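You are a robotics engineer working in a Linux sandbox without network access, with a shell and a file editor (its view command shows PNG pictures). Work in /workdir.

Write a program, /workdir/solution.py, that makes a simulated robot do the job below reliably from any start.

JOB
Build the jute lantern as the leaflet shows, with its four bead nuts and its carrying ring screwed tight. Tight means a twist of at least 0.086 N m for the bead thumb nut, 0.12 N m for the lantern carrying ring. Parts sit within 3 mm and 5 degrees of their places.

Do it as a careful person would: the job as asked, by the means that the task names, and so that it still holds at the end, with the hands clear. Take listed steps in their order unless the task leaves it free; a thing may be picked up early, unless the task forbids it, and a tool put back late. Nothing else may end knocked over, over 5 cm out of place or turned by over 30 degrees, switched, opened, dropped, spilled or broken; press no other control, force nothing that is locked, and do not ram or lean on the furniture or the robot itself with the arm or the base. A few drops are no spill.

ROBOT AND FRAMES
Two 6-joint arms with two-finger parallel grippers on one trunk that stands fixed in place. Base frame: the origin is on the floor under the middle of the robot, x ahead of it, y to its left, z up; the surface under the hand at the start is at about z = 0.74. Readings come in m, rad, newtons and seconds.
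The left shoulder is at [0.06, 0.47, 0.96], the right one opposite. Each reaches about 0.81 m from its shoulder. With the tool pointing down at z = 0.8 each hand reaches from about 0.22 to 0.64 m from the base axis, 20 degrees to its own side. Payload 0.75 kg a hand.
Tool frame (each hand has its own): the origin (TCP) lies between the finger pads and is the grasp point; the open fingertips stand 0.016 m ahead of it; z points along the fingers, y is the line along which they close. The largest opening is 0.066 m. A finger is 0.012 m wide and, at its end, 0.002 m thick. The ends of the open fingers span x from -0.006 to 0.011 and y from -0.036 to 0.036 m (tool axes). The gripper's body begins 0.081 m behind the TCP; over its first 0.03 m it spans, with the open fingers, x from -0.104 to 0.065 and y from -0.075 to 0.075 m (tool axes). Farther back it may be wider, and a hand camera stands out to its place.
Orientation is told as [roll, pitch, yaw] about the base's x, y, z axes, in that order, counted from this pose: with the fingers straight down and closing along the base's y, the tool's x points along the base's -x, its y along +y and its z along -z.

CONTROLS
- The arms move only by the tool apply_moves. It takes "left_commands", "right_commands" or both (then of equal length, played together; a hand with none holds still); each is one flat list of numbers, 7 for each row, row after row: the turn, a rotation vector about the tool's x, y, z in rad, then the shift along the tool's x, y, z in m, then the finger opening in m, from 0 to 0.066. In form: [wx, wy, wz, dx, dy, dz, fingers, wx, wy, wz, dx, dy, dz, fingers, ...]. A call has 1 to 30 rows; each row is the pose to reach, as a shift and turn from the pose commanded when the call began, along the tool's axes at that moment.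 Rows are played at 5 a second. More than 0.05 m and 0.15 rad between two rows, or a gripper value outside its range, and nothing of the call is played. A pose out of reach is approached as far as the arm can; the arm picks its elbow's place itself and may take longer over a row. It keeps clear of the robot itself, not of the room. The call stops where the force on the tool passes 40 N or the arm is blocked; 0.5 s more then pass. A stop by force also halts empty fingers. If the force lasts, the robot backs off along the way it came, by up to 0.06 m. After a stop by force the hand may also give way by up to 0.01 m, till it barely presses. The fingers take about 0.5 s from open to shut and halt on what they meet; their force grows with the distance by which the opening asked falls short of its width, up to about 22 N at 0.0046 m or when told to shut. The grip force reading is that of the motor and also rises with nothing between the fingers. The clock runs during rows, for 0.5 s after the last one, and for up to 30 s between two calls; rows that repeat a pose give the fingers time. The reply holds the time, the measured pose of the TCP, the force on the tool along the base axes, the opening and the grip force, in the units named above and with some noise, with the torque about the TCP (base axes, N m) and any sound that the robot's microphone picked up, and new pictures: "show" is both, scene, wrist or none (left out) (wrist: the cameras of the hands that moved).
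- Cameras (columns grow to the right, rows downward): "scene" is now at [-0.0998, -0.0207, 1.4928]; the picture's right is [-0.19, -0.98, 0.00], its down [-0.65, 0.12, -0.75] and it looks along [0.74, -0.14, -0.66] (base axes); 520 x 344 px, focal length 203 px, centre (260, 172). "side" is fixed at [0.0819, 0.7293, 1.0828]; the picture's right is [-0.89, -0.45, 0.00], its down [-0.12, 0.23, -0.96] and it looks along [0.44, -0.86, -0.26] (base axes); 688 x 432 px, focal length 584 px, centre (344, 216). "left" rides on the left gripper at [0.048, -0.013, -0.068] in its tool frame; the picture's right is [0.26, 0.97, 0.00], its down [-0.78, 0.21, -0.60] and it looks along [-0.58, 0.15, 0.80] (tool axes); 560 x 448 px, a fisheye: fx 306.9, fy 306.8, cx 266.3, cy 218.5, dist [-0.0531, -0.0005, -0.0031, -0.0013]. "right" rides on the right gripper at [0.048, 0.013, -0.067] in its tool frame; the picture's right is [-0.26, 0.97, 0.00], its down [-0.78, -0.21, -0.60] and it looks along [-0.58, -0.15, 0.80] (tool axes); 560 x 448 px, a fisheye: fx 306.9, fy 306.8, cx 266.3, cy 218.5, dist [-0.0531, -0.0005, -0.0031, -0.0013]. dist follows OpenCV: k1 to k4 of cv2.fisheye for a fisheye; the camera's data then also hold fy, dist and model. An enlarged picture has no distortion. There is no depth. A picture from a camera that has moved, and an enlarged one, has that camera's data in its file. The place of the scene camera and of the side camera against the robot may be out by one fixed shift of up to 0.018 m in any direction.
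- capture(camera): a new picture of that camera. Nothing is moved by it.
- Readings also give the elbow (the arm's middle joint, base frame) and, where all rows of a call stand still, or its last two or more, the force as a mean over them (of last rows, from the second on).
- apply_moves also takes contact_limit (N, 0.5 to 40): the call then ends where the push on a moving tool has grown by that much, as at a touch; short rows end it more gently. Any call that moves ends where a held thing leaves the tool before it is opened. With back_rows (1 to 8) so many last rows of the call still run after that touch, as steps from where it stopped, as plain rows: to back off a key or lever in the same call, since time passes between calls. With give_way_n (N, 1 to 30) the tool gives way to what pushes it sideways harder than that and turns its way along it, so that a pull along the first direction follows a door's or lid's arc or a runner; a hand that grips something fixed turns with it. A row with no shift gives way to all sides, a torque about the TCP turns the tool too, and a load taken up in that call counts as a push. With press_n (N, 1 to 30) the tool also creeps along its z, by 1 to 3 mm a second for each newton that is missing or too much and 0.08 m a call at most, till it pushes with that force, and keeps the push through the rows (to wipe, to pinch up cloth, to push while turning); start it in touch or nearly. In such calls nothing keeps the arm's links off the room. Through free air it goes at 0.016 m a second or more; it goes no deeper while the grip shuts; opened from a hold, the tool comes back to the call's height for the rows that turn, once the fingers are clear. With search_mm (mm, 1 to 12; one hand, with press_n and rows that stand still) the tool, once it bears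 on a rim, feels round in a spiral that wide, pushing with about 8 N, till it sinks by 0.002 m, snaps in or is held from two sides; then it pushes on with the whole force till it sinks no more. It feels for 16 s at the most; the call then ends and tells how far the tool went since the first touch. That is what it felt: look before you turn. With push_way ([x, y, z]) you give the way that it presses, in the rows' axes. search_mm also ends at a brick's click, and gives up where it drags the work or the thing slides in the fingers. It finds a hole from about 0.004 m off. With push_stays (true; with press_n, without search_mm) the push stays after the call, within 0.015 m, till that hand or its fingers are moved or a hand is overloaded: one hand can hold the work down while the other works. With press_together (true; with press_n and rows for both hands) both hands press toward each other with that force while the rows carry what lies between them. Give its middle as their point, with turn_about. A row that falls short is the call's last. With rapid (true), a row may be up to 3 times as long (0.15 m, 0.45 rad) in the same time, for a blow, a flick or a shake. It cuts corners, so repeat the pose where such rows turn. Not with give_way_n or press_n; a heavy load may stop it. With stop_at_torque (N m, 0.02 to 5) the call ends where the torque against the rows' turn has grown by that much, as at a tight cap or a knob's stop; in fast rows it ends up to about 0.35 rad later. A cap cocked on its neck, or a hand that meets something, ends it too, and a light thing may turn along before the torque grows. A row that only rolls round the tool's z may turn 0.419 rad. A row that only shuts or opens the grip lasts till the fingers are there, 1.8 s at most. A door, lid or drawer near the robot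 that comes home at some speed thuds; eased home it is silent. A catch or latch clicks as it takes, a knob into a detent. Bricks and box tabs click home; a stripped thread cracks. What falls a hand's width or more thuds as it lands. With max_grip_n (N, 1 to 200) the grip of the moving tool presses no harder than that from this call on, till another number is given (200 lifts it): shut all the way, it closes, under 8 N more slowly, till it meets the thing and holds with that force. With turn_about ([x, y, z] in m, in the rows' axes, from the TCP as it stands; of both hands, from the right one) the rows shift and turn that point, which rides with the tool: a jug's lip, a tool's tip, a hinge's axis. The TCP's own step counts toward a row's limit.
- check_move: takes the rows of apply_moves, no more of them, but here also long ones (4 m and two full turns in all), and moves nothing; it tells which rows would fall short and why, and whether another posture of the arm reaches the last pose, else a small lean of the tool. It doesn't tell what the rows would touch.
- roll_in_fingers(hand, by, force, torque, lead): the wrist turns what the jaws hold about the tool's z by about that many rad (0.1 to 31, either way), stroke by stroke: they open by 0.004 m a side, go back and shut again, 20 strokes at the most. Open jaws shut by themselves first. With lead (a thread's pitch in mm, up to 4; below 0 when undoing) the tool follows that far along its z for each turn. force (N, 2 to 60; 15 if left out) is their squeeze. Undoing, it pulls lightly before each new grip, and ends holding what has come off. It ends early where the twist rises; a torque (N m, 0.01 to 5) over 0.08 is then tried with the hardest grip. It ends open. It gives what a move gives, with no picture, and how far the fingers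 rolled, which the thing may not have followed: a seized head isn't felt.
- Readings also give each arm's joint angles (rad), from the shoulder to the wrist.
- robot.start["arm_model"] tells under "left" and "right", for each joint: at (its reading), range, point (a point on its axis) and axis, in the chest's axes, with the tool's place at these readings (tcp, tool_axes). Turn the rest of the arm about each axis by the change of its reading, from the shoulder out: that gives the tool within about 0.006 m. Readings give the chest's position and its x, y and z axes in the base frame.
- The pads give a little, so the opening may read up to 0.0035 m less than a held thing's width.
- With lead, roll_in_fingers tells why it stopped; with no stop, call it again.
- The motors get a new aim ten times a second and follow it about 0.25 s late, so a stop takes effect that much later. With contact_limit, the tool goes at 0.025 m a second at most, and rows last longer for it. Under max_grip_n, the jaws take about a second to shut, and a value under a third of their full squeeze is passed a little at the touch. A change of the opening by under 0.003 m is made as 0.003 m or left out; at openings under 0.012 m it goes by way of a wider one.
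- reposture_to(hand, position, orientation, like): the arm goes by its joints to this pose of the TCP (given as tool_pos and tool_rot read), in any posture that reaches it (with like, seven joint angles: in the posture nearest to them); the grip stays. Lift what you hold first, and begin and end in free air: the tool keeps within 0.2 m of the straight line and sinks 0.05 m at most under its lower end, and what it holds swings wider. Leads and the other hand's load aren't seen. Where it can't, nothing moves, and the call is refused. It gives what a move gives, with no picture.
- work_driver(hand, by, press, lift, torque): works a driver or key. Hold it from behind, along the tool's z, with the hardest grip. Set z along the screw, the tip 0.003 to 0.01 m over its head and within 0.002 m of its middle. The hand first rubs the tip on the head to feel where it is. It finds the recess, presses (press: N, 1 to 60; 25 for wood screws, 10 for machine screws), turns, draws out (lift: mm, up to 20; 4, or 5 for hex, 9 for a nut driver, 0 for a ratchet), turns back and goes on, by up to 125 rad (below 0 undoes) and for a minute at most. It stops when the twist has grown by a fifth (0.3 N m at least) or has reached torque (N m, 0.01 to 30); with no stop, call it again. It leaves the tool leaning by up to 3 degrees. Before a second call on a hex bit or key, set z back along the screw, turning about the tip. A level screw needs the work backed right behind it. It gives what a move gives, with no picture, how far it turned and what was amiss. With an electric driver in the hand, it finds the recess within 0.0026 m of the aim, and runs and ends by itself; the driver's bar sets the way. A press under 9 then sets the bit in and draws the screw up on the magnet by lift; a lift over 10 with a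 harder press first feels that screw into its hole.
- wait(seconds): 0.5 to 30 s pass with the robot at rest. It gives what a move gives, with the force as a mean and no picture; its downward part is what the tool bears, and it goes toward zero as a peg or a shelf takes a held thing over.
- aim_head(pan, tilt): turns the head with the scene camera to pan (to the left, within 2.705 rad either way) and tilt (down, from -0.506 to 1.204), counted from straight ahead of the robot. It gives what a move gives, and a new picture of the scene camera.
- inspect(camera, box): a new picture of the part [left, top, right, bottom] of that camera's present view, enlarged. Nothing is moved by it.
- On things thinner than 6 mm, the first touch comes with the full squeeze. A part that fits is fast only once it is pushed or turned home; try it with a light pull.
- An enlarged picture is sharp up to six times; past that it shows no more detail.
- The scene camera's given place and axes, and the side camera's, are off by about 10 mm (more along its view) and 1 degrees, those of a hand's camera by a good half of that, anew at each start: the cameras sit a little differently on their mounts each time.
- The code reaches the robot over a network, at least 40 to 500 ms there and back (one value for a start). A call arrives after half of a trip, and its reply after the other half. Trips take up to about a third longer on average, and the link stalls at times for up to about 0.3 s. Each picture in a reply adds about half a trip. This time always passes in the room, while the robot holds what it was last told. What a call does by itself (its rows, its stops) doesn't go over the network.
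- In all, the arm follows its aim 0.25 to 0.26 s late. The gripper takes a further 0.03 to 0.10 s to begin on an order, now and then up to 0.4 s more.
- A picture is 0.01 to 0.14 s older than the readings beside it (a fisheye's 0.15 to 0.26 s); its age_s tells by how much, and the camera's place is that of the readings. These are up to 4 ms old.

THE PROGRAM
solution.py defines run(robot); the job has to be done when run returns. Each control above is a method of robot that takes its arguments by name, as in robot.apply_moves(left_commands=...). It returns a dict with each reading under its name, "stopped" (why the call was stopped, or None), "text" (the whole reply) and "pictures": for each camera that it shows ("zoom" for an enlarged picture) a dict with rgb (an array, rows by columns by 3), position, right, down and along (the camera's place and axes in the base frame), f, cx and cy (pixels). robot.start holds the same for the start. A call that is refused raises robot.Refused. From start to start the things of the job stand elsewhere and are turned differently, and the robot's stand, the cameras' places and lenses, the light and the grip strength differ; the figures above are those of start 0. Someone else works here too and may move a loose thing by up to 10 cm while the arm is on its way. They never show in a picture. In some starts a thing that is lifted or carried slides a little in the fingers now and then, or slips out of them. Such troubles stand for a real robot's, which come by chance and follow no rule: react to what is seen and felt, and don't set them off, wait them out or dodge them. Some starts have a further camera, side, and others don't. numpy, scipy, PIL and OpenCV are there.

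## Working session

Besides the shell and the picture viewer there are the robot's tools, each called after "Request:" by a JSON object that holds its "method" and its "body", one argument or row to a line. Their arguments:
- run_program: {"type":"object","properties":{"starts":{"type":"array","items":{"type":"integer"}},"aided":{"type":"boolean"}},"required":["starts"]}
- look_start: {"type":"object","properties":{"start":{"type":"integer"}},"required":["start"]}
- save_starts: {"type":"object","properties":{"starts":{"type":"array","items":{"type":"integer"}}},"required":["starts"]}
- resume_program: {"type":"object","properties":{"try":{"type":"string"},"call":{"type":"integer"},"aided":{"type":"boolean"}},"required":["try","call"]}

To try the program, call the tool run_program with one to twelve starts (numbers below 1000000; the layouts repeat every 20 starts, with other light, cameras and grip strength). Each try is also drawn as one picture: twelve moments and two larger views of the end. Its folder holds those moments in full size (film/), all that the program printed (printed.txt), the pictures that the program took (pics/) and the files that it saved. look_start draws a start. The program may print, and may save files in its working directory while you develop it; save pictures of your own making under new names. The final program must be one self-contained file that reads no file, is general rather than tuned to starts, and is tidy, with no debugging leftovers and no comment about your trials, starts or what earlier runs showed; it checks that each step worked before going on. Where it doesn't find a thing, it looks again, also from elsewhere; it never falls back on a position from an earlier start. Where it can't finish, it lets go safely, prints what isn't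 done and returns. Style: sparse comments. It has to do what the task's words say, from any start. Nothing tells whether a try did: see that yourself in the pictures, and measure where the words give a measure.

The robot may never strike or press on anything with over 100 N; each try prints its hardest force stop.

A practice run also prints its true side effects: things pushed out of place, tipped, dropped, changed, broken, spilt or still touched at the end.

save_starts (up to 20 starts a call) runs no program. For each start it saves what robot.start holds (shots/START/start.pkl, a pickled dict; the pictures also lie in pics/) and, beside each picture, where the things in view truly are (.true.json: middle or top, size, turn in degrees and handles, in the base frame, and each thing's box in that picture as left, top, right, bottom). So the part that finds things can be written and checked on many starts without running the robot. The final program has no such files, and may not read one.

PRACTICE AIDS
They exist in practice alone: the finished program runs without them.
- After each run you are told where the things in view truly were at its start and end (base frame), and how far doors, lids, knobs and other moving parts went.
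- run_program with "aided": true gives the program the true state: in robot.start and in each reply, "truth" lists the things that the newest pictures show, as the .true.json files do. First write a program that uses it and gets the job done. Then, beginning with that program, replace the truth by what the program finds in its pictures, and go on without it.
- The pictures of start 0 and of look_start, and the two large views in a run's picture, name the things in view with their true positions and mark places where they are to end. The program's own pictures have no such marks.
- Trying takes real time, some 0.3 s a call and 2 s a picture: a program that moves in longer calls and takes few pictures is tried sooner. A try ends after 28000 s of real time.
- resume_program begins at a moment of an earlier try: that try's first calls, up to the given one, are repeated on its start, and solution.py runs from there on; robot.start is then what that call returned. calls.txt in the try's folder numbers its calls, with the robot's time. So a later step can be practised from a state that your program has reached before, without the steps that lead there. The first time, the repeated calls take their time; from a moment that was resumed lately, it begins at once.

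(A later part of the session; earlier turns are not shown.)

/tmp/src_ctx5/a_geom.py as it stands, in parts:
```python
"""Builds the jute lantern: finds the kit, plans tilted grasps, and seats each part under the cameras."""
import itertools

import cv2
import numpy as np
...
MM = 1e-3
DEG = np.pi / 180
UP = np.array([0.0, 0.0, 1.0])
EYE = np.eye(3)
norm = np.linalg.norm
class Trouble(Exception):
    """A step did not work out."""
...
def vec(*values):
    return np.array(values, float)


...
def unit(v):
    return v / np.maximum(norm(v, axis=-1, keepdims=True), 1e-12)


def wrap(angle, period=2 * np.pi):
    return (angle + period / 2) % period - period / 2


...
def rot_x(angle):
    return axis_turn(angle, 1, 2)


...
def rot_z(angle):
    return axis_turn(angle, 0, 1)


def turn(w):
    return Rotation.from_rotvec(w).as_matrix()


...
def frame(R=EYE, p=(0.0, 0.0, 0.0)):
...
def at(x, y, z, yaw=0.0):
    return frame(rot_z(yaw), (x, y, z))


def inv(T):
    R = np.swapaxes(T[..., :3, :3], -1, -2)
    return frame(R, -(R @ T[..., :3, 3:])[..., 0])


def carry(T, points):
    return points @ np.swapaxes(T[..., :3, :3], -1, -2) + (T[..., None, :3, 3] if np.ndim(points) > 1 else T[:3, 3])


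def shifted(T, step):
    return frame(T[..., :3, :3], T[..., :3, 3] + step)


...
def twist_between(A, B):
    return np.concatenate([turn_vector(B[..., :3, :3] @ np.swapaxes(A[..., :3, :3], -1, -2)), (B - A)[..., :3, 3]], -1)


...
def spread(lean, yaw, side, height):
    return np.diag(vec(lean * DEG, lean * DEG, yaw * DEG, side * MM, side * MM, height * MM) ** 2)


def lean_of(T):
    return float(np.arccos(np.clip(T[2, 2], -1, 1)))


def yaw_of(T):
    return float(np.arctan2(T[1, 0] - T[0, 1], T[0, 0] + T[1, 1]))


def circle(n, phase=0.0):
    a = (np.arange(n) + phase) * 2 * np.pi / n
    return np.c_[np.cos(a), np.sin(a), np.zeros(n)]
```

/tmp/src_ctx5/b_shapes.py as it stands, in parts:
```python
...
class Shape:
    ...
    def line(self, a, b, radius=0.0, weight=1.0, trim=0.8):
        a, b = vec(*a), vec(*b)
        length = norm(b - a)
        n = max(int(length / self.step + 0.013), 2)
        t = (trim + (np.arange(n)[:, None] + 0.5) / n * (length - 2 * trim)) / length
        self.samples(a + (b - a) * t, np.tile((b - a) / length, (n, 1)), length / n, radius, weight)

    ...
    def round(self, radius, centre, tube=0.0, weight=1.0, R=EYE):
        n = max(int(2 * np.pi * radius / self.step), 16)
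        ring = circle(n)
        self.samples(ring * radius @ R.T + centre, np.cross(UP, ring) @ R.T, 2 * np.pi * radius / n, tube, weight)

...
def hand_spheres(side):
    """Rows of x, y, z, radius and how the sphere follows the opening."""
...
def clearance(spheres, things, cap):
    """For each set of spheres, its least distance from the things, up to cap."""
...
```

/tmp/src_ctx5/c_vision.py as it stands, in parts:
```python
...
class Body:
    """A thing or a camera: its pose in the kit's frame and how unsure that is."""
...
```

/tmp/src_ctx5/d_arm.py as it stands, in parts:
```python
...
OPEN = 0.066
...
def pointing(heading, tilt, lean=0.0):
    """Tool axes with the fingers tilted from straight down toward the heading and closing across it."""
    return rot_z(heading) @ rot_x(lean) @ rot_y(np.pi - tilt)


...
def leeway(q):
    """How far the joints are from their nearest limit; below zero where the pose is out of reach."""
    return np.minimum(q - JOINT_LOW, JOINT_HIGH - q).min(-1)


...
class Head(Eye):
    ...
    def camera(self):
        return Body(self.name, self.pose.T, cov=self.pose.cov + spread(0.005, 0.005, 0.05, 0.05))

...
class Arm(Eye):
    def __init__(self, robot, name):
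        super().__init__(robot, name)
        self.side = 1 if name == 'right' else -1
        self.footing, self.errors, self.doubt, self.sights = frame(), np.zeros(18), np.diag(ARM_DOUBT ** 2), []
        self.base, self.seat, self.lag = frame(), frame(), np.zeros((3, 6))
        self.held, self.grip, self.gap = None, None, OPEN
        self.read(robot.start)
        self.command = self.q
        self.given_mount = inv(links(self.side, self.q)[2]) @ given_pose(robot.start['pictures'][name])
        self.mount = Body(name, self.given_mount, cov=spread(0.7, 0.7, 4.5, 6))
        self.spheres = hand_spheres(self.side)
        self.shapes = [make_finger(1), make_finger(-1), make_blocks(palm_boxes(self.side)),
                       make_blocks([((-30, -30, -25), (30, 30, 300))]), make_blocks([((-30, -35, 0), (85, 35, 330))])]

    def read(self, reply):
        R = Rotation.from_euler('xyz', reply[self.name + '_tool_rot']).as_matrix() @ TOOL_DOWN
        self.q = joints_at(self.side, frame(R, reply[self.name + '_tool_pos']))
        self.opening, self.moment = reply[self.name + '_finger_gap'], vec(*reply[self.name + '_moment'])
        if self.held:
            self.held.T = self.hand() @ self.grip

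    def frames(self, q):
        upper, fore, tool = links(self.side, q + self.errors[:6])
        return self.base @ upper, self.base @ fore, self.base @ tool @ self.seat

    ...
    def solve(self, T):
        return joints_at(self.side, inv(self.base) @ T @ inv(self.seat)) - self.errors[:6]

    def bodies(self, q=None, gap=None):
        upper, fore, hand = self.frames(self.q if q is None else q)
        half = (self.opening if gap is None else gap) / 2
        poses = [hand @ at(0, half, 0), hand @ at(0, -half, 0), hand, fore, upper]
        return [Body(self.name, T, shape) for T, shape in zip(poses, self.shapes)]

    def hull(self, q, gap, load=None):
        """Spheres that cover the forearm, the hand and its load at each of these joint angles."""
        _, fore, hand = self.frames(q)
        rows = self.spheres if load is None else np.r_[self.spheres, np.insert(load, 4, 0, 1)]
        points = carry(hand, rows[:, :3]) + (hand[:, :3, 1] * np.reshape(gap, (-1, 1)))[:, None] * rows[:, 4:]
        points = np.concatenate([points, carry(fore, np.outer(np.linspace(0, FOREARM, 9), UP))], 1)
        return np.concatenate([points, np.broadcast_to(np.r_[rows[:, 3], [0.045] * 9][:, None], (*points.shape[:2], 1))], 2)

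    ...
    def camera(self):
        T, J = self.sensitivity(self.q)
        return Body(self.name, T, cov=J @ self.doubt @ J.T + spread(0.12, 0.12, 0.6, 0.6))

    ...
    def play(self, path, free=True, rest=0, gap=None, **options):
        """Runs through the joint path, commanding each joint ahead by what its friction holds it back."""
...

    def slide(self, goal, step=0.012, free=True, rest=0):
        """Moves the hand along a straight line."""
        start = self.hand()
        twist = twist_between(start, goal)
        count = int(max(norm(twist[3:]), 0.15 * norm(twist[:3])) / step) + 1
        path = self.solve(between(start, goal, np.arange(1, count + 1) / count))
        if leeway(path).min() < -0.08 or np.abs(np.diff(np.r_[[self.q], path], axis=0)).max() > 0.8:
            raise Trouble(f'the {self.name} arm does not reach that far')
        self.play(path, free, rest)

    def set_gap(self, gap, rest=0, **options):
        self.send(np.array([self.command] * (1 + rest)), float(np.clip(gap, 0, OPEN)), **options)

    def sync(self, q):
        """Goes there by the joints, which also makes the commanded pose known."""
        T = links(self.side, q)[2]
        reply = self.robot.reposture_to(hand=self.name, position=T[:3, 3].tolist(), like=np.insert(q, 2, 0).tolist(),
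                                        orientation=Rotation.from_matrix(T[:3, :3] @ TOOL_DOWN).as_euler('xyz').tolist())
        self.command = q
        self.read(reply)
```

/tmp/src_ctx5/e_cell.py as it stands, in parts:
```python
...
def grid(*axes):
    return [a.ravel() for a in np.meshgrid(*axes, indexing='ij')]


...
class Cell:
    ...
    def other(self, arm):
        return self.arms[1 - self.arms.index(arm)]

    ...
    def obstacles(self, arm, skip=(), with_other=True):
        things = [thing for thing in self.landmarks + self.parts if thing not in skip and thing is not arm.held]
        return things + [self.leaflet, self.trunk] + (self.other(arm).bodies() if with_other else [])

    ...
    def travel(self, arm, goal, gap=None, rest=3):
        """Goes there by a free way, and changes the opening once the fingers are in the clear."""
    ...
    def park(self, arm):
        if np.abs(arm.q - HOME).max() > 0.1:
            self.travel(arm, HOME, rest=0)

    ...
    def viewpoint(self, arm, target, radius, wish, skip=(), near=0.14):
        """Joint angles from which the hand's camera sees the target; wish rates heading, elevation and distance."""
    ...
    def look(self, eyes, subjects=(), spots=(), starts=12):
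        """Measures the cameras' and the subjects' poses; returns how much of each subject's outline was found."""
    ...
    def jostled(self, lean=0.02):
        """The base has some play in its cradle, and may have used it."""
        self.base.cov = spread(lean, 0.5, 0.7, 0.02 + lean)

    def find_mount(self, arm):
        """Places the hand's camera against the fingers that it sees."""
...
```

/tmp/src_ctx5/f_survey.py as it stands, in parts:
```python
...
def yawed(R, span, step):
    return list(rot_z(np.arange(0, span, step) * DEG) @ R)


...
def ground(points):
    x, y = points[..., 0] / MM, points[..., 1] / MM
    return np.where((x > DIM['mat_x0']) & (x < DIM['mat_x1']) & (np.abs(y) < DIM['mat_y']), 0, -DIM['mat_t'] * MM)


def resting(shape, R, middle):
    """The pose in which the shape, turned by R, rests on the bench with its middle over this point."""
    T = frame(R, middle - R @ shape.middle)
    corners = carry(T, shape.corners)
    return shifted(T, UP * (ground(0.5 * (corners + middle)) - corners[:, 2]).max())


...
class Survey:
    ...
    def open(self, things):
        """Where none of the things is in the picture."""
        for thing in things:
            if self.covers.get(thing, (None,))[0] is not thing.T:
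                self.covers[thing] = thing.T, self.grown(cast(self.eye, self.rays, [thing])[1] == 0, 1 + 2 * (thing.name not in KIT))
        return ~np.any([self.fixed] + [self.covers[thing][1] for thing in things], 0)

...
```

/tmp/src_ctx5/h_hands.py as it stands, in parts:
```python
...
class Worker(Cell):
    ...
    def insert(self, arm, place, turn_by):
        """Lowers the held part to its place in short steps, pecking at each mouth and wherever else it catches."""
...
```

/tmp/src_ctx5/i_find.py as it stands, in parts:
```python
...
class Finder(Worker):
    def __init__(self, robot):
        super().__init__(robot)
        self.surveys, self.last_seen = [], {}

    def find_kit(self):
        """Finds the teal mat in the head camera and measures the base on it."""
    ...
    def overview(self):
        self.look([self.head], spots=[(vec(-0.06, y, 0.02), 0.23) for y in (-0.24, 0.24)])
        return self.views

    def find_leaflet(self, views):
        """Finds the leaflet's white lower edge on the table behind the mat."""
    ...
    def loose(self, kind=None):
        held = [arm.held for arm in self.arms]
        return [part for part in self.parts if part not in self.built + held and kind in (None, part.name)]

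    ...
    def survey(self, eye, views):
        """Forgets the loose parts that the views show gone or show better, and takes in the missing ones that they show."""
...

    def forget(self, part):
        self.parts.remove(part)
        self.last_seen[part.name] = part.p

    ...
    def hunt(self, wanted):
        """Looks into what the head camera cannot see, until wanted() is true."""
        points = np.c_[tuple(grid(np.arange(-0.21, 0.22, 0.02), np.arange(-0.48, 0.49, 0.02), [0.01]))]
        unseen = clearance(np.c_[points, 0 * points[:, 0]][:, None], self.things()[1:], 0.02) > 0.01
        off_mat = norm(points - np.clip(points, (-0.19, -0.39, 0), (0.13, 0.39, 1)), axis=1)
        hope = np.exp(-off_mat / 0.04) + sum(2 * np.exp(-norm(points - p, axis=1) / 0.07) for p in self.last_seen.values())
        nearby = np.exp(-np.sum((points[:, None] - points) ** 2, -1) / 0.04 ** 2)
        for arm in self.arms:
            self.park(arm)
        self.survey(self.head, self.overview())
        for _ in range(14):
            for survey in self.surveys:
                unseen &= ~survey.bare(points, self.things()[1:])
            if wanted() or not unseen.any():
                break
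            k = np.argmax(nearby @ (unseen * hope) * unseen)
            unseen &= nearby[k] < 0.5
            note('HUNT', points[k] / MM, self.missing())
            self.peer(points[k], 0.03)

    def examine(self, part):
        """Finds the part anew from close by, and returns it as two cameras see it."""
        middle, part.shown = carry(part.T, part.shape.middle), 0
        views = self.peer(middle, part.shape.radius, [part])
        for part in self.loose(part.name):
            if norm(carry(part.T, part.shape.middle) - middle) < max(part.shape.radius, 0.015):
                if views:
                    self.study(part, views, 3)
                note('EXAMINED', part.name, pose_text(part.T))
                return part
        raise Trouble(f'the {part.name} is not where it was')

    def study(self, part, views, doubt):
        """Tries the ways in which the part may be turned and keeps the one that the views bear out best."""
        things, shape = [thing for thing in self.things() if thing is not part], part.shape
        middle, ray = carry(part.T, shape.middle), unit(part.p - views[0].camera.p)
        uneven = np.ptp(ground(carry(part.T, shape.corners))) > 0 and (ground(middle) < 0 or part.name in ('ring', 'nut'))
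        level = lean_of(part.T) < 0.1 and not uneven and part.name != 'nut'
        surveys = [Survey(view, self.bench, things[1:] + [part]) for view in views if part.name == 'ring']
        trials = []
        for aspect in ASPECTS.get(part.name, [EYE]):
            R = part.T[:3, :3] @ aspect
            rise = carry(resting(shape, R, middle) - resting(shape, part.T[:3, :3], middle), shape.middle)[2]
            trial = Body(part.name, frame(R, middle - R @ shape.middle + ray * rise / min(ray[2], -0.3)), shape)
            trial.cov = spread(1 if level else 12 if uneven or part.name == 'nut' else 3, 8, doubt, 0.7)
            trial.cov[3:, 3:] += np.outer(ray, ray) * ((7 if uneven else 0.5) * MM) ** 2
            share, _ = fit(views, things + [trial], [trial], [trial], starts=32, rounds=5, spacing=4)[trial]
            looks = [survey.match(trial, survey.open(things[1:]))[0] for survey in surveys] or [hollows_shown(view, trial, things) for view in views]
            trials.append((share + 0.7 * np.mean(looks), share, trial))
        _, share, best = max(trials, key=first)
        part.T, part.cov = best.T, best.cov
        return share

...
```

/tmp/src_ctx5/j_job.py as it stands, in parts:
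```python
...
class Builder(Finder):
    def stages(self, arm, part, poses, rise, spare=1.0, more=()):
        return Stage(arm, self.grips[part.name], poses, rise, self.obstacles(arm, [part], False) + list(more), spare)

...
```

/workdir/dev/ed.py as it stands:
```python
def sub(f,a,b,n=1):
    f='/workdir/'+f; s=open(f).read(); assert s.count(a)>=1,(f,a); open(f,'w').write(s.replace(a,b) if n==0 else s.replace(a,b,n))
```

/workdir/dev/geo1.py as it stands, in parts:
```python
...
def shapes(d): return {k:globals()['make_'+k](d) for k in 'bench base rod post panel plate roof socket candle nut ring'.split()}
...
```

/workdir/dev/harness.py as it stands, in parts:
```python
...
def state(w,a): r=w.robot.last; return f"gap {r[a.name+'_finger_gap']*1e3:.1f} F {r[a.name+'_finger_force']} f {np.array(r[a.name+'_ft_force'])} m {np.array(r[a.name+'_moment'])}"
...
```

```bash
cd /workdir; cat > src/g_grips.py <<'E'

# ---------------------------------------------------------------- grips, and the choice among them

TIP = vec(3.9, 0, 16) * MM


def spins(count):
    return frame(rot_z(np.arange(count) * 2 * np.pi / count))


class Grips:
    """A table of ways to hold a part: the hand's pose T in the part's frame, the width held, the way out and a cost."""

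    def __init__(self, **columns):
        vars(self).update(columns)

    def __getitem__(self, rows):
        return Grips(**{name: column[rows] for name, column in vars(self).items()})

    def __add__(self, more):
        return Grips(**{name: np.concatenate([column, getattr(more, name)]) for name, column in vars(self).items()})

    def gap(self, share=1.0):
        return np.minimum(self.width + share * self.spare, OPEN)


def grips_on(shape, R, point, past, width, cost, spare=14, upward=False):
    """The fingertips go past the point by so many mm, open wider than the part by spare, and leave backward or upward."""
    each = np.ones(len(R))
    tip = (point + R[:, :, 2] * np.reshape(past, (-1, 1))) * MM
    away = np.outer(each, UP) if upward else -R[:, :, 2]
    inside = np.where(away > 0, shape.corners.max(0) - tip, tip - shape.corners.min(0)) + 5 * MM * np.abs(R[:, :, 0])
    back = (inside / np.maximum(np.abs(away), 1e-6)).min(1) + 0.02
    grips = Grips(T=frame(R, tip - R @ TIP), out=(away[:, None] @ R)[:, 0] * back[:, None],
                  width=width * each * MM, spare=spare * each * MM, cost=cost * each)
    hand = hand_spheres(1)
    points = carry(grips.T, hand[:, :3]) + (R[:, :, 1] * grips.gap(0.5)[:, None])[:, None] * hand[:, 4:]
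    return grips[clearance(np.insert(points, 3, hand[:, 3], 2), [Body('part', frame(), shape)], MM) > 0]


def tilts(limit, step=7):
    return np.arange(-(limit // step), limit // step + 1) * step * DEG


def make_grips(shapes):
    grips = {}

    def add(name, *row, **options):
        more = grips_on(shapes[name.split()[-1]], *row, **options)
        grips[name] = grips[name] + more if name in grips else more

    tilt, lean = grid(tilts(63), tilts(10, 5))
    add('socket', pointing(0, tilt, lean), (0, 0, 12), 2, 50, 0.4 * tilt ** 2 + 12 * lean ** 2, spare=12)
    tilt, way = grid(tilts(63), [-1, 1])
    add('socket', pointing(0, tilt), np.outer(way, [0, 23, 0]) + [0, 0, 12], 2, 4, 1.5 + 0.4 * tilt ** 2, spare=11, upward=True)
    tilt, lean, height = grid(tilts(70), tilts(10, 5), [20, 31])
    add('candle', pointing(0, tilt, lean), np.outer(height, UP), 2, 38, 0.4 * tilt ** 2 + 12 * lean ** 2, spare=12)
    heading, tilt, height, past = grid(np.arange(8) * 45 * DEG, tilts(77), [40, 55, 70, 85, 95], [8, 3])
    corner = np.abs(np.sin(2 * heading))
    add('post', pointing(heading, tilt), np.outer(height, UP), past, 20 + 8.3 * corner,
        0.4 * tilt ** 2 + 1.5 * corner + ((height - 75) / 60) ** 2 + 0.4 * (past < 8))
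    tilt, along, height = grid(tilts(84), [-30, -18, 0, 18, 30], [78, 90])
    add('panel', pointing(np.pi / 2, tilt), np.c_[0 * along, along, height], 5, 5, 0.4 * tilt ** 2 + (along / 45) ** 2, spare=11)
    tilt, way, height = grid(vec(49, 63, 77, 91) * DEG, [-1, 1], [45, 62])
    add('panel', pointing(np.pi / 2, way * tilt), np.c_[0 * way, -30 * way, height], 5, 5, 0.6 + 0.4 * tilt ** 2, spare=11)
    tilt, way, along = grid(tilts(63), [-1, 1], [-14, 0, 14])
    add('plate', pointing(0, tilt), np.c_[along, way * 46.75, 0 * way + 3], 1, 30.3, 0.4 * tilt ** 2 + (along / 20) ** 2, upward=True)
    heading, tilt = grid(np.arange(0, 90, 10) * DEG, tilts(70))
    add('roof', pointing(heading, tilt), (0, 0, 62), 2, 30, 0.4 * tilt ** 2)
    tilt = tilts(77)
    add('nut', pointing(0, tilt), (0, 0, 0), 3.5, 20.5, 0.4 * tilt ** 2)
    add('nut', pointing(0, tilt), (0, 0, 0), 1.0, 20.5, 1 + 0.4 * tilt ** 2, spare=9)
    tilt, loop = tilts(112), 2 * (DIM['ring'] + DIM['ring_t'])
    add('ring', pointing(np.pi / 2, tilt), (0, 0, DIM['ring_z']), 2.5, loop, 0.2 * tilt ** 2)
    add('ring', pointing(np.pi / 2, tilt), (0, 0, 6.5), 3, 2 * DIM['hub'], 0.3 + 0.2 * tilt ** 2)
    tilt = tilts(70, 10)
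    add('turn nut', pointing(0, tilt), (0, 0, 0.5), 3.5, 20.5, 0.5 * tilt ** 2, spare=9)
    add('turn ring', pointing(np.pi / 2, tilt), (0, 0, DIM['ring_z']), 4, loop, 0.5 * tilt ** 2, spare=18)
    return grips


# The turns that leave a part as it is; some may also be taken up the other way round.
TURNS = dict(socket=spins(36), candle=spins(36), post=spins(1), panel=spins(2), plate=spins(4), roof=spins(4), nut=spins(24),
             ring=spins(2))
FLIPS = dict(post=frame(turn(np.pi * unit(vec(1, 1, 0))), UP * DIM['post_h'] * MM), nut=frame(rot_x(np.pi)))


class Stage:
    """The cost of each grip on a part at each of its poses, for one arm; room for the hand is checked on demand."""

    def __init__(self, arm, grips, poses, rise, things, spare=1.0, lax=False):
        self.arm, self.grips, self.poses, self.things, self.gap = arm, grips, poses, things, grips.gap(spare)
        self.least = -MM if lax else 0.5 * MM
        T = poses[:, None] @ grips.T
        back = (T[..., :3, :3] @ grips.out[..., None])[..., 0]
        self.q = np.stack([arm.solve(shifted(T, step)) for step in (0, back, back / 2, UP * rise, UP * rise / 3)])
        free = np.maximum(leeway(self.q).min(0), -1)
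        fine = (free > -0.05 * lax) & (np.abs(self.q - self.q[0]).max((0, 3)) < 1.2)
        self.cost = np.where(fine, 0.5 * np.exp(-free / 0.12) + 0.03 * self.q[0, ..., 3] ** 2, np.inf)
        self.checked = ~fine

    def check(self, bound, count=150):
        """Checks the entries with the lowest bound on the whole plan's cost."""
        bound = np.where(self.checked, np.inf, bound)
        k, j = np.unravel_index(np.argsort(bound, axis=None)[:min(np.isfinite(bound).sum(), count)], bound.shape)
        room = np.full(len(k), 0.012)
        for n, q in enumerate(self.q):
            live = room > self.least
            if live.any():
                gap = self.gap[j[live]] if n < 3 else self.grips.width[j[live]]
                room[live] = np.minimum(room[live], clearance(self.arm.hull(q[k[live], j[live]], gap), self.things, 0.012))
        self.cost[k, j] += np.where(room > self.least, 3 * np.exp(-np.maximum(room, -MM) / (2 * MM)), np.inf)
        self.checked[k, j] = True


def cheapest(*stages, limit=np.inf):
    """The cheapest grip that serves all the stages: its cost, its row and the part's pose at each stage."""
    for _ in range(60):
        lows = [stage.cost.min(0) for stage in stages]
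        total = stages[0].grips.cost + sum(lows)
        j = int(total.argmin())
        picks = [int(stage.cost[:, j].argmin()) for stage in stages]
        if not total[j] < limit:
            break
        if all(stage.checked[k, j] for stage, k in zip(stages, picks)):
            return total[j], j, [stage.poses[k] for stage, k in zip(stages, picks)]
        for stage, low in zip(stages, lows):
            stage.check(stage.cost + total - np.where(np.isfinite(low), low, 0))
    return np.inf, None, None
E
python3 - <<'E'
exec(open('/workdir/dev/lib.py').read())
S={k:m(DIM) for k,m in MAKERS.items()}
t=time.time(); G=make_grips(S); print(time.time()-t)
for k,g in G.items():
    tl=np.arccos(-g.T[:,2,2])/DEG
    print(k,len(g.T),[(round(w*1e3,1),int(tl[np.isclose(g.width,w)].min()),int(tl[np.isclose(g.width,w)].max())) for w in np.unique(g.width.round(5))])
print(len(hand_spheres(1)))
E
grep -h "grip " runs/01[1-4]*/log.txt | awk '{print $4,$5,$6}' | sort | uniq -c | head -60
```

```text
0.33073902130126953
socket 109 [(np.float64(4.0), 0, 27), (np.float64(50.0), 0, 63)]
candle 210 [(np.float64(38.0), 0, 70)]
post 1840 [(np.float64(20.0), 0, 77), (np.float64(28.3), 0, 77)]
panel 266 [(np.float64(5.0), 0, 91)]
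plate 88 [(np.float64(30.3), 0, 56)]
roof 189 [(np.float64(30.0), 0, 70)]
nut 46 [(np.float64(20.5), 0, 77)]
ring 58 [(np.float64(24.0), 6, 112), (np.float64(39.6), 0, 112)]
turn nut 15 [(np.float64(20.5), 0, 70)]
turn ring 15 [(np.float64(39.6), 0, 70)]
576
      1 candle 35.80 38.00
      1 candle 35.90 38.00
      1 candle 36.00 38.00
      1 candle 36.60 38.00
      1 nut 19.20 20.50
      1 nut 19.60 20.50
      1 nut 19.80 20.50
     10 panel 3.80 5.00
      1 panel 3.90 5.00
      4 panel 4.00 5.00
      1 plate 28.80 30.30
      2 plate 29.00 30.30
      5 post 19.00 20.00
      2 post 19.10 20.00
      4 post 19.20 20.00
      2 post 19.30 20.00
      2 post 19.50 20.00
      1 post 26.90 28.30
      3 socket 47.90 50.00
      1 socket 48.50 50.00
      1 socket 48.80 50.00
      1 socket 48.90 50.00
      2 socket 49.00 50.00
```

```bash
cd /workdir; python3 - <<'E'
exec(open('dev/ed.py').read())
sub('src/g_grips.py',"2, 4, 1.5 + 0.4 * tilt ** 2, spare=11, upward=True)","2, 6, 1.5 + 0.4 * tilt ** 2, spare=9, upward=True)")
sub('src/g_grips.py',"""    add('ring', pointing(np.pi / 2, tilt), (0, 0, 6.5)""","""    tilt = tilt[np.abs(tilt) > 1.1]
    add('ring', pointing(np.pi / 2, tilt), (0, 0, 6.5)""")
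sub('src/d_arm.py',"""        self.held, self.grip, self.gap = None, None, OPEN""","""        self.held, self.grip, self.hold, self.gap = None, None, None, OPEN""")
sub('src/d_arm.py','''    def slide(self, goal, step=0.012, free=True, rest=0):
        """Moves the hand along a straight line."""''','''    def slide(self, goal, step=0.012, free=True, rest=0, partly=False):
        """Moves the hand along a straight line; with partly, as far as the arm can."""''')
sub('src/d_arm.py','''        if leeway(path).min() < -0.08 or np.abs(np.diff(np.r_[[self.q], path], axis=0)).max() > 0.8:
            raise Trouble(f'the {self.name} arm does not reach that far')
        self.play(path, free, rest)''','''        fine = np.minimum.accumulate((leeway(path) > -0.09) & (np.abs(np.diff(np.r_[[self.q], path], axis=0)).max(1) < 0.8))
        if not (fine[-1] or partly):
            raise Trouble(f'the {self.name} arm does not reach that far')
        if fine[0]:
            self.play(path[fine], free, rest)''')
E
cat > src/h_hands.py <<'E'

# ---------------------------------------------------------------- basic skills

LIFT = 0.036


class Place:
    """Where a kind of part belongs on its anchor. On its way in it can catch at the mouths: heights over that place."""

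    def __init__(self, kind, anchor, point, mouths, yaw=0.0, label=None, guides=(), slack=1.3):
        self.kind, self.anchor, self.label, self.guides = kind, anchor, label, list(guides)
        self.offset, self.mouths, self.slack = at(*vec(*point) * MM, yaw), [mouth * MM for mouth in mouths], slack * MM

    @property
    def T(self):
        return self.anchor.T @ self.offset

    def miss(self, part):
        """How far the part is off sideways, how high it stands, and by how much it leans."""
        local = inv(self.T) @ part.T
        return norm(local[:2, 3]), local[2, 3], lean_of(local)

    def has_entered(self, part):
        aside, height, lean = self.miss(part)
        return aside < 6 * MM and height < self.mouths[0] + 2 * MM and lean < 12 * DEG

    def turn_of(self, part):
        """That one of the part's equal turns which it is nearest to."""
        return min(TURNS[self.kind], key=lambda T: abs(yaw_of(inv(self.T @ T) @ part.T)))


class Worker(Cell):
    def __init__(self, robot):
        super().__init__(robot)
        self.grips = make_grips(self.shapes)

    def tune(self, arm):
        """Learns the arm's errors from a few looks at the base."""
        target, good = vec(-0.02, -0.03 * arm.side, 0.03), 0
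        for n, (heading, rise) in enumerate([(35, 50), (5, 30), (85, 35), (45, 70), (50, 22), (20, 45), (70, 55), (30, 35)]):
            def wish(h, r, far):
                return 4 * wrap(h - heading * DEG * arm.side) ** 2 + 6 * (r - rise * DEG) ** 2 + 4 * far

            q = self.viewpoint(arm, target, 0.05, wish, self.landmarks, near=0.33 if n == 0 else 0.2)
            if q is None:
                continue
            self.travel(arm, q, (0.05, 0.016, OPEN, 0.03)[n % 4])
            self.look([arm], spots=[(target, 0.1)])
            good += self.quality > 0.4
            if n < 3 or np.trace(arm.mount.cov[3:, 3:]) > (2 * MM) ** 2:
                self.find_mount(arm)
            if good == 5:
                return
        if good < 3:
            raise Trouble(f'the {arm.name} hand camera does not make out the base')

    def adjust(self, arm, goal, point, tolerance, tries=5):
        """Trims the hand until the point that it carries (given where it is to be) is within tolerance across."""
        local = carry(inv(goal), point)
        for _ in range(tries):
            hand = arm.hand()
            miss, askew = point - carry(hand, local), norm(twist_between(hand, goal)[:3])
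            if norm(miss[:2]) < tolerance and abs(miss[2]) < tolerance + MM and askew < 0.8 * DEG:
                return
            arm.slide(goal if askew > 0.5 * DEG else shifted(hand, miss))

    def spot(self, part):
        return carry(part.T, part.shape.middle), 1.15 * part.shape.radius + 4 * MM

    def holder(self, part):
        return next((arm for arm in self.arms if arm.held is part), None)

    def check_hold(self, arm, eyes, spots, also=()):
        """Measures how the held part sits; between flat pads it can slide two ways and pivot."""
        part, hand = arm.held, arm.hand()
        if not self.has_load(arm):
            raise Trouble(f'the {part.name} has left the {arm.name} hand')
        x, y, z = hand[:3, :3].T
        ways = vec([*y, *np.cross(y, part.p - carry(hand, TIP))], [0, 0, 0, *x], [0, 0, 0, *z]).T * [2.5 * DEG, 2.5 * MM, 2.5 * MM]
        for wide in (1, 16):
            part.cov = wide * (ways @ ways.T + spread(0.8, 0.8, 0.6, 0.6))
            for body in also:
                body.cov = spread(0.2, 1, 0.4, 0.3)
            (share, count), *_ = self.look(eyes, [part, *also], spots, starts=16 * int(np.sqrt(wide)))
            if share > 0.5:
                return
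        if share < 0.3 and count > 8:
            raise Trouble(f'the {part.name} is not in the {arm.name} hand as it should be')

    def has_load(self, arm):
        return arm.opening > 0.45 * arm.hold.width

    def reach(self, arm, part, grip):
        """Brings the open fingers round the part."""
        was, T = part.T, part.T @ grip.T
        self.travel(arm, arm.solve(shifted(T, T[:3, :3] @ grip.out)), grip.gap())
        part.cov = spread(1, 3, 2.5, 1.2)
        (share, count), = self.look([arm], [part], [self.spot(part)])
        change = twist_between(was, part.T)
        if share < 0.3 or count < 10 or norm(change[3:]) > 8 * MM or norm(change[:3]) > 10 * DEG:
            part.shown = 0
            raise Trouble(f'the {part.name} is not where it was')
        T, arm.hold = part.T @ grip.T, grip
        near = shifted(T, T[:3, :3] @ (grip.out - 0.018 * unit(grip.out)))
        arm.slide(near)
        self.adjust(arm, near, carry(near, TIP), 1.0 * MM, 3)
        arm.slide(T, 0.005, free=False)
        self.adjust(arm, T, carry(T, TIP), 1.2 * MM, 2)

    def pick(self, arm, part, grip, T, rise):
        """Takes the part, which lies at T, from the bench or from the other hand."""
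        giver, part.T = self.holder(part), T
        if giver:
            giver.take(part)
        else:
            self.park(self.other(arm))
        self.reach(arm, part, grip)
        arm.set_gap(0, rest=1, max_grip_n=200)
        note('grip', part.name, arm.opening / MM, grip.width / MM, twist_between(part.T @ grip.T, arm.hand()) / U)
        if abs(arm.opening + MM - grip.width) > 3 * MM:
            raise Trouble(f'the grip missed the {part.name}')
        arm.take(part)
        arm.grip[1, 3] = inv(grip.T)[1, 3]
        if giver:
            self.let_go(giver)
            self.park(giver)
        elif rise:
            arm.slide(shifted(arm.hand(), UP * rise), 0.006, rest=3, partly=True)
        part.cov = spread(2.5, 2.5, 1.5, 1.5)
        self.look([arm], [part], [self.spot(part)])

    def let_go(self, arm):
        """Opens as wide as there is room for, and backs off until the fingers are clear."""
        hand, grip = arm.hand(), arm.hold
        out = hand[:3, :3] @ grip.out
        q = arm.solve(shifted(hand, np.outer([0, 0.5, 1], out)))
        things = self.obstacles(arm, [part for part in self.parts if norm(part.p - carry(hand, inv(grip.T)[:3, 3])) < 8 * MM])
        roomy = [share for share in (2, 1.5, 1, 0.75) if clearance(arm.hull(q, grip.gap(share)), things, 0.01).min() > 3 * MM]
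        arm.play([arm.q], free=False)
        arm.held = None
        arm.set_gap(grip.gap(max(roomy, default=0.5)), max_grip_n=200)
        arm.hold = None
        arm.slide(shifted(hand, out), 0.007, rest=3, partly=True)

    def watch(self, arm, point, radius, skip):
        """Brings the idle hand's camera to see the point across the working hand's line of sight."""
        helper, way = self.other(arm), point - arm.camera().p

        def wish(heading, rise, far):
            return 1.2 * np.cos(heading - np.arctan2(way[1], way[0])) ** 2 + 4 * far + 1.5 * (rise - 0.55) ** 2

        q = self.viewpoint(helper, point, radius, wish, skip, near=0.19)
        if q is None:
            return [arm, self.head]
        self.travel(helper, q)
        return [arm, helper, self.head]

    def bring(self, arm, T, tolerance):
        self.adjust(arm, T @ inv(arm.grip), T[:3, 3], tolerance)

    def lower(self, arm, T):
        arm.slide(T @ inv(arm.grip), 0.003, free=False, rest=2)

    def insert(self, arm, place, goal):
        """Lowers the held part to its place in short steps, pecking at each mouth and wherever else it catches."""
        part, top, goal = arm.held, place.mouths[0], inv(place.T) @ goal
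        radius = max(0.03, 1.1 * norm(part.shape.corners[:, :2], axis=1).max())

        def over(height, misses=0):
            aside = 0.45 * MM * np.sqrt(misses // 2) * vec(np.cos(2.4 * misses), np.sin(2.4 * misses), 0)
            return shifted(place.T @ goal @ at(0, 0, 0, 0.4 * MM / part.shape.width * (0, 1, -1)[misses % 3]), aside + UP * height)

        if not place.has_entered(part):
            self.park(self.other(arm))
            self.travel(arm, arm.solve(over(top + 0.014) @ inv(arm.grip)))
        eyes = self.watch(arm, over(top)[:3, 3], 0.7 * radius, [part, self.base, *place.guides])
        misses, due, guided = 0, np.inf, False
        for _ in range(50):
            spot = over(0)[:3, 3] + UP * np.clip(part.p[2] - over(0)[2, 3] - 5 * MM, 0, top)
            self.check_hold(arm, [arm] if guided else eyes, [] if guided else [(spot, radius)], () if guided else place.guides)
            height = part.p[2] - over(0)[2, 3]
            note('insert', part.name, 'h', height / MM, 'due', due / MM, 'misses', misses, twist_between(over(height), part.T)[:5] / U[:5], arm.moment)
            if height < place.slack:
                return
            mouth = max([m for m in place.mouths if m < height + 2 * MM], default=0)
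            if height > due:
                misses, mouth = misses + 1, max(mouth, height)
                if misses > 14:
                    break
                self.jostled()
                arm.slide(over(mouth + 4 * MM) @ inv(arm.grip), 0.004)
            elif due < np.inf and not guided:
                misses = 0
            if height > mouth + 20 * MM or not mouth:
                aim = max(height - 26 * MM, mouth + 4 * MM if mouth else -3 * MM)
                due, guided = max(aim + 6 * MM, place.slack) if aim > 0 else place.slack, aim > mouth + 16 * MM
                self.lower(arm, over(aim))
            else:
                self.bring(arm, over(mouth + 2.5 * MM, misses), 0.5 * MM)
                due, guided = max(mouth - 2 * MM, place.slack), False
                self.lower(arm, over(max(mouth - 6 * MM, -3 * MM), misses))
        raise Trouble(f'the {part.name} does not go in')

    def set_down(self, arm, T):
        part = arm.held
        self.park(self.other(arm))
        self.travel(arm, arm.solve(shifted(T, UP * 0.018) @ inv(arm.grip)))
        self.check_hold(arm, [arm, self.head], [self.spot(part)])
        self.bring(arm, shifted(T, UP * 0.005), 2 * MM)
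        self.lower(arm, shifted(T, -UP * 0.003))
        if part.p[2] > T[2, 3] + 4 * MM:
            raise Trouble(f'something lies under the {part.name}')
        self.let_go(arm)
        part.T, part.cov = T, spread(1, 3, 2.5, 0.5)
        self.look([arm], [part], [self.spot(part)])

    def hand_over(self, giver, T, grip, turn_by):
        part = giver.held
        self.park(self.other(giver))
        self.travel(giver, giver.solve(T @ inv(giver.grip)))
        self.check_hold(giver, [giver], [self.spot(part)])
        self.pick(self.other(giver), part, grip, part.T @ turn_by, 0)

    def arc(self, arm, part, centre):
        """The best sweep of this hand round the upright part: its cost, the arm, the grip and the first and last heading."""
        things, headings = self.obstacles(arm, [part], False), np.arange(180, -540, -4) * DEG
        best = np.inf, arm, None, 0, 0
        for grip in self.grips['turn ' + part.name]:
            poses = frame(rot_z(headings[:90]), centre) @ grip.T
            q = arm.solve(poses)
            fine = (leeway(q) > 0.03) & (np.abs(q - np.roll(q, 1, 0)).max(1) < 0.2)
            fine &= leeway(arm.solve(shifted(poses, poses[:, :3, :3] @ grip.out))) > 0
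            if fine.any():
                fine[fine] = clearance(arm.hull(q[fine], grip.gap()), things, 0.01) > 2 * MM
            for start, end in np.flatnonzero(np.diff(np.r_[0, fine, fine, 0].astype(int))).reshape(-1, 2):
                spare = max(end - start - 54, 0) // 2
                high, low = headings[start + spare], headings[end - spare - 1]
                if high - low > 0.3:
                    best = min(best, (grip.cost + 2 / (high - low), arm, grip, high, low), key=first)
        return best
E
cat > src/j_job.py <<'E'

# ---------------------------------------------------------------- the job

RELAY = 1.2
STANDS = dict(post=yawed(EYE, 360, 45), ring=yawed(RING_LYING, 360, 45), plate=yawed(EYE, 90, 30))
# Pitch and depth of the thread, the squeeze to turn with, and the twist to end at.
THREADS = dict(nut=(0.8 * MM, 5.5 * MM, 20, 0.14), ring=(1.0 * MM, 6 * MM, 14, 0.18))


class Planner(Finder):
    """Each plan is a cost and the first thing to do."""

    def stage(self, arm, part, grips, poses, rise, spare=1.0, more=()):
        return Stage(arm, grips, poses, rise, self.obstacles(arm, [part], False) + list(more), spare, len(grips.T) == 1)

    def sources(self, part):
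        """For each arm that may begin: its grips, and the stage of picking up unless it holds the part already."""
        arm, grips, poses = self.holder(part), self.grips[part.name], part.T @ TURNS[part.name]
        if arm:
            grips = arm.hold[None]
            grips.T = inv(arm.grip)[None]
            return {arm: (grips, [])}
        if part.name in FLIPS and lean_of(part.T) > 0.5:
            poses = np.r_[poses, part.T @ FLIPS[part.name] @ TURNS[part.name]]
        return {arm: (grips, [self.stage(arm, part, grips, poses, LIFT)]) for arm in self.arms}

    def begin(self, arm, part, grip, poses, then):
        return then if arm.held is part else partial(self.pick, arm, part, grip, poses[0], LIFT)

    def at_place(self, arm, part, grips, place):
        return self.stage(arm, part, grips, place.T @ TURNS[part.name], place.mouths[0] + 0.014, 0.5)

    def plan(self, parts, place, straight=True):
        """The cheapest way for one of the parts to its place: straight, by way of the mat, or from hand to hand."""
        best, sources = (np.inf, None, None), {part: self.sources(part) for part in parts}
        for part in parts if straight else []:
            for arm, (grips, picks) in sources[part].items():
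                cost, j, poses = cheapest(*picks, self.at_place(arm, part, grips, place), limit=best[0])
                if poses:
                    best = cost, part, self.begin(arm, part, grips[j], poses, partial(self.insert, arm, place, poses[-1]))
        for part in parts:
            puts = {arm: self.at_place(arm, part, self.grips[part.name], place) for arm in self.arms}
            least = min(cheapest(*picks)[0] if picks else 0 for _, picks in sources[part].values())
            least += RELAY + min(cheapest(stage, limit=best[0] - RELAY - least)[0] for stage in puts.values())
            ways = self.handovers if part.name in ('panel', 'plate') else self.stopovers
            if least < best[0]:
                best = min([best, *ways(part, sources[part], puts, best[0])], key=first)
        note('PLAN', place.kind, best[0], best[2] and best[2].func.__name__, best[2] and best[2].args[0].name)
        return best

    def free_spots(self, part):
        """Spots on the mat with room for the part, those first that both hands reach well and that were seen bare."""
        points = np.c_[tuple(grid(np.arange(-0.16, 0.11, 0.03), np.arange(-0.27, 0.28, 0.03), [0]))]
        size = 0.03 if part.name == 'ring' else part.shape.width
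        things = [thing for thing in self.landmarks[1:] + self.parts if thing is not part] + [self.leaflet]
        room = clearance(np.c_[points + 0.008 * UP, np.full(len(points), size)][:, None], things, 0.06)
        far = np.max([norm(points - arm.frames(HOME)[0][:3, 3], axis=1) for arm in self.arms], 0)
        around = (points[:, None] + np.r_[circle(6), [UP * 0]] * size).reshape(-1, 3)
        bare = np.any([survey.bare(around, []) for survey in self.overviews], 0).reshape(len(points), -1).all(1)
        fits = (room > 0.02) & (points[:, 0] - size > DIM['mat_x0'] * MM)
        return points[fits][np.argsort((far - 2 * room - bare)[fits])]

    def stopovers(self, part, sources, puts, limit):
        for point in self.free_spots(part)[:8]:
            for R in STANDS.get(part.name, [EYE]):
                poses = resting(part.shape, R, point) @ TURNS[part.name]
                rest = RELAY + min(cheapest(self.stage(arm, part, put.grips, poses, LIFT), put, limit=limit - RELAY)[0]
                                   for arm, put in puts.items())
                for arm, (grips, picks) in sources.items() if rest < limit else []:
                    cost, j, found = cheapest(*picks, self.stage(arm, part, grips, poses, LIFT), limit=limit - rest)
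                    if found:
                        limit = cost + rest - 0.05
                        yield cost + rest, part, self.begin(arm, part, grips[j], found, partial(self.set_down, arm, found[-1]))

    def handovers(self, part, sources, puts, limit):
        for giver, (grips, picks) in sources.items():
            taker = self.other(giver)
            for ahead, yaw in itertools.product((0.3, 0.37), vec(0, 25, -25, 50, -50) * DEG):
                poses = at(*carry(self.trunk.T, vec(ahead, 0, 0))[:2], 0.2, yaw) @ TURNS[part.name]
                take = self.stage(taker, part, puts[taker].grips, poses, 0)
                for _ in range(8):
                    rest, k, taken = cheapest(take, puts[taker], limit=limit - RELAY)
                    if not taken:
                        break
                    grip = take.grips[k]
                    T = taken[0] @ grip.T
                    hands = [body for step in (0, T[:3, :3] @ grip.out) for body in taker.bodies(taker.solve(shifted(T, step)), grip.gap())]
                    cost, j, found = cheapest(*picks, self.stage(giver, part, grips, poses, 0, more=hands), limit=limit - RELAY - rest)
                    if found:
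                        limit = cost + rest + RELAY - 0.05
                        then = partial(self.hand_over, giver, found[-1], grip, inv(found[-1]) @ taken[0])
                        yield cost + rest + RELAY, part, self.begin(giver, part, grips[j], found, then)
                        break
                    take.cost[norm((poses[:, None] @ take.grips.T - T)[..., :3, 3], axis=-1) < 0.008] = np.inf


class Builder(Planner):
    def places(self):
        """The leaflet's steps in their order."""
        base, rod = self.base, DIM['rod']
        yield Place('socket', base, (0, 0, 12), [6])
        yield Place('candle', base, (0, 0, 15.5), [14.5])
        for k in (0, 3, 1, 2):
            yield Place('post', base, (*np.multiply(CORNERS[k], rod), 12), [129, 108, 6], np.pi + k * np.pi / 2)
        for i, j in ((1, 0), (-1, 0), (0, 1), (0, -1)):
            posts = [part for part in self.built if part.name == 'post' and part.p @ (i, j, 0) > 0]
            yield Place('panel', base, (i * rod, j * rod, 18), [100], abs(j) * np.pi / 2, 'lattice' if j else 'rosette', posts)
        yield Place('plate', base, (0, 0, 118), [23])
        plate = self.built[-1]
        for k in (0, 3, 1, 2):
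            yield Place('nut', base, (*np.multiply(CORNERS[k], rod), 139), [9.5], slack=1.5)
        yield Place('roof', plate, (0, 0, 0), [8], guides=[plate])
        roof = self.built[-1]
        yield Place('ring', roof, (0, 0, DIM['knob_z'] + 6), [4], guides=[roof], slack=1.5)

    def candidates(self, place):
        return [part for part in self.loose(place.kind) if part.label == place.label]

    def choose(self, place):
        """Looks the bench over and returns the part that is best taken next."""
        self.scan()
        if not self.candidates(place):
            self.hunt(lambda: self.candidates(place))
        parts = self.candidates(place)
        if not parts:
            raise Trouble(f'no {place.kind} is in sight')
        part = parts[0] if len(parts) == 1 else self.plan(parts, place)[1] or parts[0]
        return part if part.name in ('panel', 'plate') and part.shown else self.examine(part)

    def fetch(self, place, regrip):
        """Gets a part of the right kind into its place, and returns the arm that holds it there."""
        part = next((part for part in self.parts if part not in self.built and part.name == place.kind
                     and (self.holder(part) or place.has_entered(part))), None) or self.choose(place)
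        if place.has_entered(part) and not self.holder(part):
            (_, j, poses), arm = min([(cheapest(*picks), arm) for arm, (_, picks) in self.sources(part).items()], key=lambda way: way[0][0])
            if poses:
                self.pick(arm, part, self.grips[part.name][j], poses[0], 0)
                self.insert(arm, place, place.T @ place.turn_of(part))
                return arm
        regrip &= bool(self.holder(part))
        for _ in range(7):
            action = self.plan([part], place, not regrip)[2] or regrip and self.plan([part], place)[2]
            if not action:
                break
            action()
            if action.func == self.insert:
                return action.args[0]
            regrip = False
        raise Trouble(f'no hand can bring the {part.name} to its place')

    def put(self, place, attempt):
        arm = self.fetch(place, attempt % 2 == 0)
        part = arm.held
        self.jostled()
        self.let_go(arm)
        for wide in (1, 9):
            part.cov = wide * spread(1, 1.5, 1, 2)
            (share, _), = self.look([arm, self.other(arm), self.head], [part], [self.spot(part)])
            if share > 0.45:
                break
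        aside, height, lean = place.miss(part)
        note('PLACED', part.name, share, aside / MM, height / MM, lean / DEG)
        if share < 0.25:
            self.forget(part)
        if share < 0.25 or aside > 3 * MM or height > place.slack + MM or lean > 5 * DEG:
            raise Trouble(f'the {part.name} does not sit in its place')
        self.built.append(part)

    def screw(self, place, attempt):
        """Turns the last part home stroke by stroke, and judges by its height and by the twist that it takes."""
        part = self.built[-1]
        pitch, depth, squeeze, torque = THREADS[part.name]
        _, arm, grip, high, low = min([self.arc(arm, part, part.p) for arm in self.arms], key=first)
        if not grip:
            raise Trouble(f'no hand can turn the {part.name}')
        period = 1e-9 if part.name == 'nut' else np.pi if high - low > np.pi else np.pi / 2
        note('ARC', part.name, arm.name, np.arccos(-grip.T[2, 2]) / DEG, high / DEG, low / DEG)

        def centre():
            return np.r_[place.T[:2, 3], part.p[2]]

        def start():
            return high + 0.05 - (high + 0.05 - yaw_of(part.T)) % period

        def sweep(begin, end, drop=0.0):
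            shares = np.linspace(0, 1, int(abs(end - begin) / (6 * DEG)) + 2)[1:]
            return arm.solve(frame(rot_z(begin + shares * (end - begin)), centre() - np.outer(shares, UP * drop)) @ grip.T)

        self.park(self.other(arm))
        part.T, heading = frame(rot_z(yaw_of(part.T)), centre()), start()
        self.reach(arm, part, Grips(**{**vars(grip), 'T': at(0, 0, 0, heading - yaw_of(part.T)) @ grip.T}))
        turned, seated, felt, idle = 0.0, 0.0, 0, []
        while turned < 2 * np.pi * (depth / pitch + 3):
            height = place.miss(part)[1] + depth
            arm.set_gap(0, max_grip_n=squeeze)
            note('shut', state(self, arm))
            if arm.opening < 4 * MM:
                raise Trouble(f'the grip missed the {part.name}')
            begin, near, tight = heading, height < 1.5 * pitch, False
            while heading > low + 1e-3 and not tight and not (felt and begin - heading > 0.5):
                end = max(heading - 0.8, low) if near else low
                drop = pitch * (heading - end) / (2 * np.pi)
                try:
                    arm.play(sweep(heading, end, drop + 0.5 * MM), free=False, stop_at_torque=torque)
                except Stopped:
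                    tight = True
                part.T = shifted(part.T, -UP * drop * (height > 0))
                heading += wrap(yaw_of(arm.hand() @ inv(grip.T)) - heading) if tight else end - heading
                twist = arm.moment @ arm.hand()[:3, 2]
                note('   turn', heading / DEG, 'twist', twist, tight, state(self, arm), 'lag', (arm.command - arm.q) * 1e3)
                tight |= near and len(idle) > 0 and abs(twist - np.median(idle)) > 0.8 * torque * max(-grip.T[2, 2], 0.7)
                idle += [twist] * (not near)
            turned, seated = turned + begin - heading, seated + (begin - heading) * (height < 0.6 * MM)
            part.T = frame(rot_z(yaw_of(part.T) + heading - begin), part.p)
            arm.play([arm.q], free=False)
            arm.set_gap(grip.gap())
            arm.play(sweep(heading, start()), rest=2)
            heading = start()
            part.cov = spread(0.3, 6, 0.4, 0.8)
            self.jostled(0.1)
            self.look([arm, self.head], [part], [self.spot(part)])
            height = place.miss(part)[1] + depth
            felt = felt + 1 if tight and height < MM else 0
            note('STROKE', 'turns', turned / 2 / np.pi, 'height', height / MM, 'tight', tight, 'felt', felt, 'seated', seated / 2 / np.pi)
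            if felt == 2 or seated > 2.6 * np.pi * MM / pitch:
                return self.let_go(arm)
            heading += wrap(start() - heading, period)
            self.adjust(arm, frame(rot_z(heading), centre()) @ grip.T, centre(), 0.7 * MM, 3)
        raise Trouble(f'the {part.name} does not screw home')

    def recover(self, place):
        """Brings both hands into the clear after a mishap."""
        for arm in self.arms:
            if arm.held and not self.has_load(arm):
                self.forget(arm.held)
                arm.held = None
            if arm.held:
                inside = place.has_entered(arm.held)
                rise = place.mouths[0] + 0.014 - place.miss(arm.held)[1] if inside else LIFT - arm.held.p[2]
                if rise > 0:
                    arm.slide(shifted(arm.hand(), UP * rise), 0.004, rest=2, partly=True)
            elif arm.hold:
                self.let_go(arm)
        self.jostled(0.1)

    def persist(self, step, place):
        for attempt in range(1, 7):
            try:
                if attempt > 1:
                    self.recover(place)
                return step(place, attempt)
            except (Trouble, self.robot.Refused) as trouble:
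                note('TROUBLE', trouble)
                last = trouble
        raise Trouble(str(last))

    def prepare(self):
        for arm in self.arms:
            arm.sync(HOME)
        self.find_kit()
        self.find_leaflet(self.overview())
        self.scan()
        for arm in self.arms:
            self.tune(arm)
            self.park(arm)

    def fit_in(self, place):
        self.persist(self.put, place)
        if place.kind in THREADS:
            self.persist(self.screw, place)
E
python3 - <<'E'
exec(open('/workdir/dev/ed.py').read())
import os; os.chdir('/workdir')
sub('src/a_geom.py',"import itertools\n","import itertools\nfrom functools import partial\n")
sub('src/i_find.py',"self.surveys, self.last_seen = [], {}","self.surveys, self.overviews, self.last_seen = [], [], {}")
sub('src/i_find.py','''    def forget(self, part):''','''    def scan(self):
        for arm in self.arms:
            self.park(arm)
        self.survey(self.head, self.overview())
        self.overviews = self.surveys

    def forget(self, part):''')
sub('src/i_find.py','''        for arm in self.arms:
            self.park(arm)
        self.survey(self.head, self.overview())
        for _ in range(14):''','''        for _ in range(14):''')
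sub('src/i_find.py','''        middle, part.shown = carry(part.T, part.shape.middle), 0
''','''        middle = carry(part.T, part.shape.middle)
        if part.name not in HOLDERS:
            part.shown = 0
''')
sub('src/i_find.py','''np.ptp(ground(carry(part.T, shape.corners))) > 0 and''','''np.ptp(ground(1.4 * carry(part.T, shape.corners) - 0.4 * middle)) > 0 and''')
E
```

```text
(no output)
```

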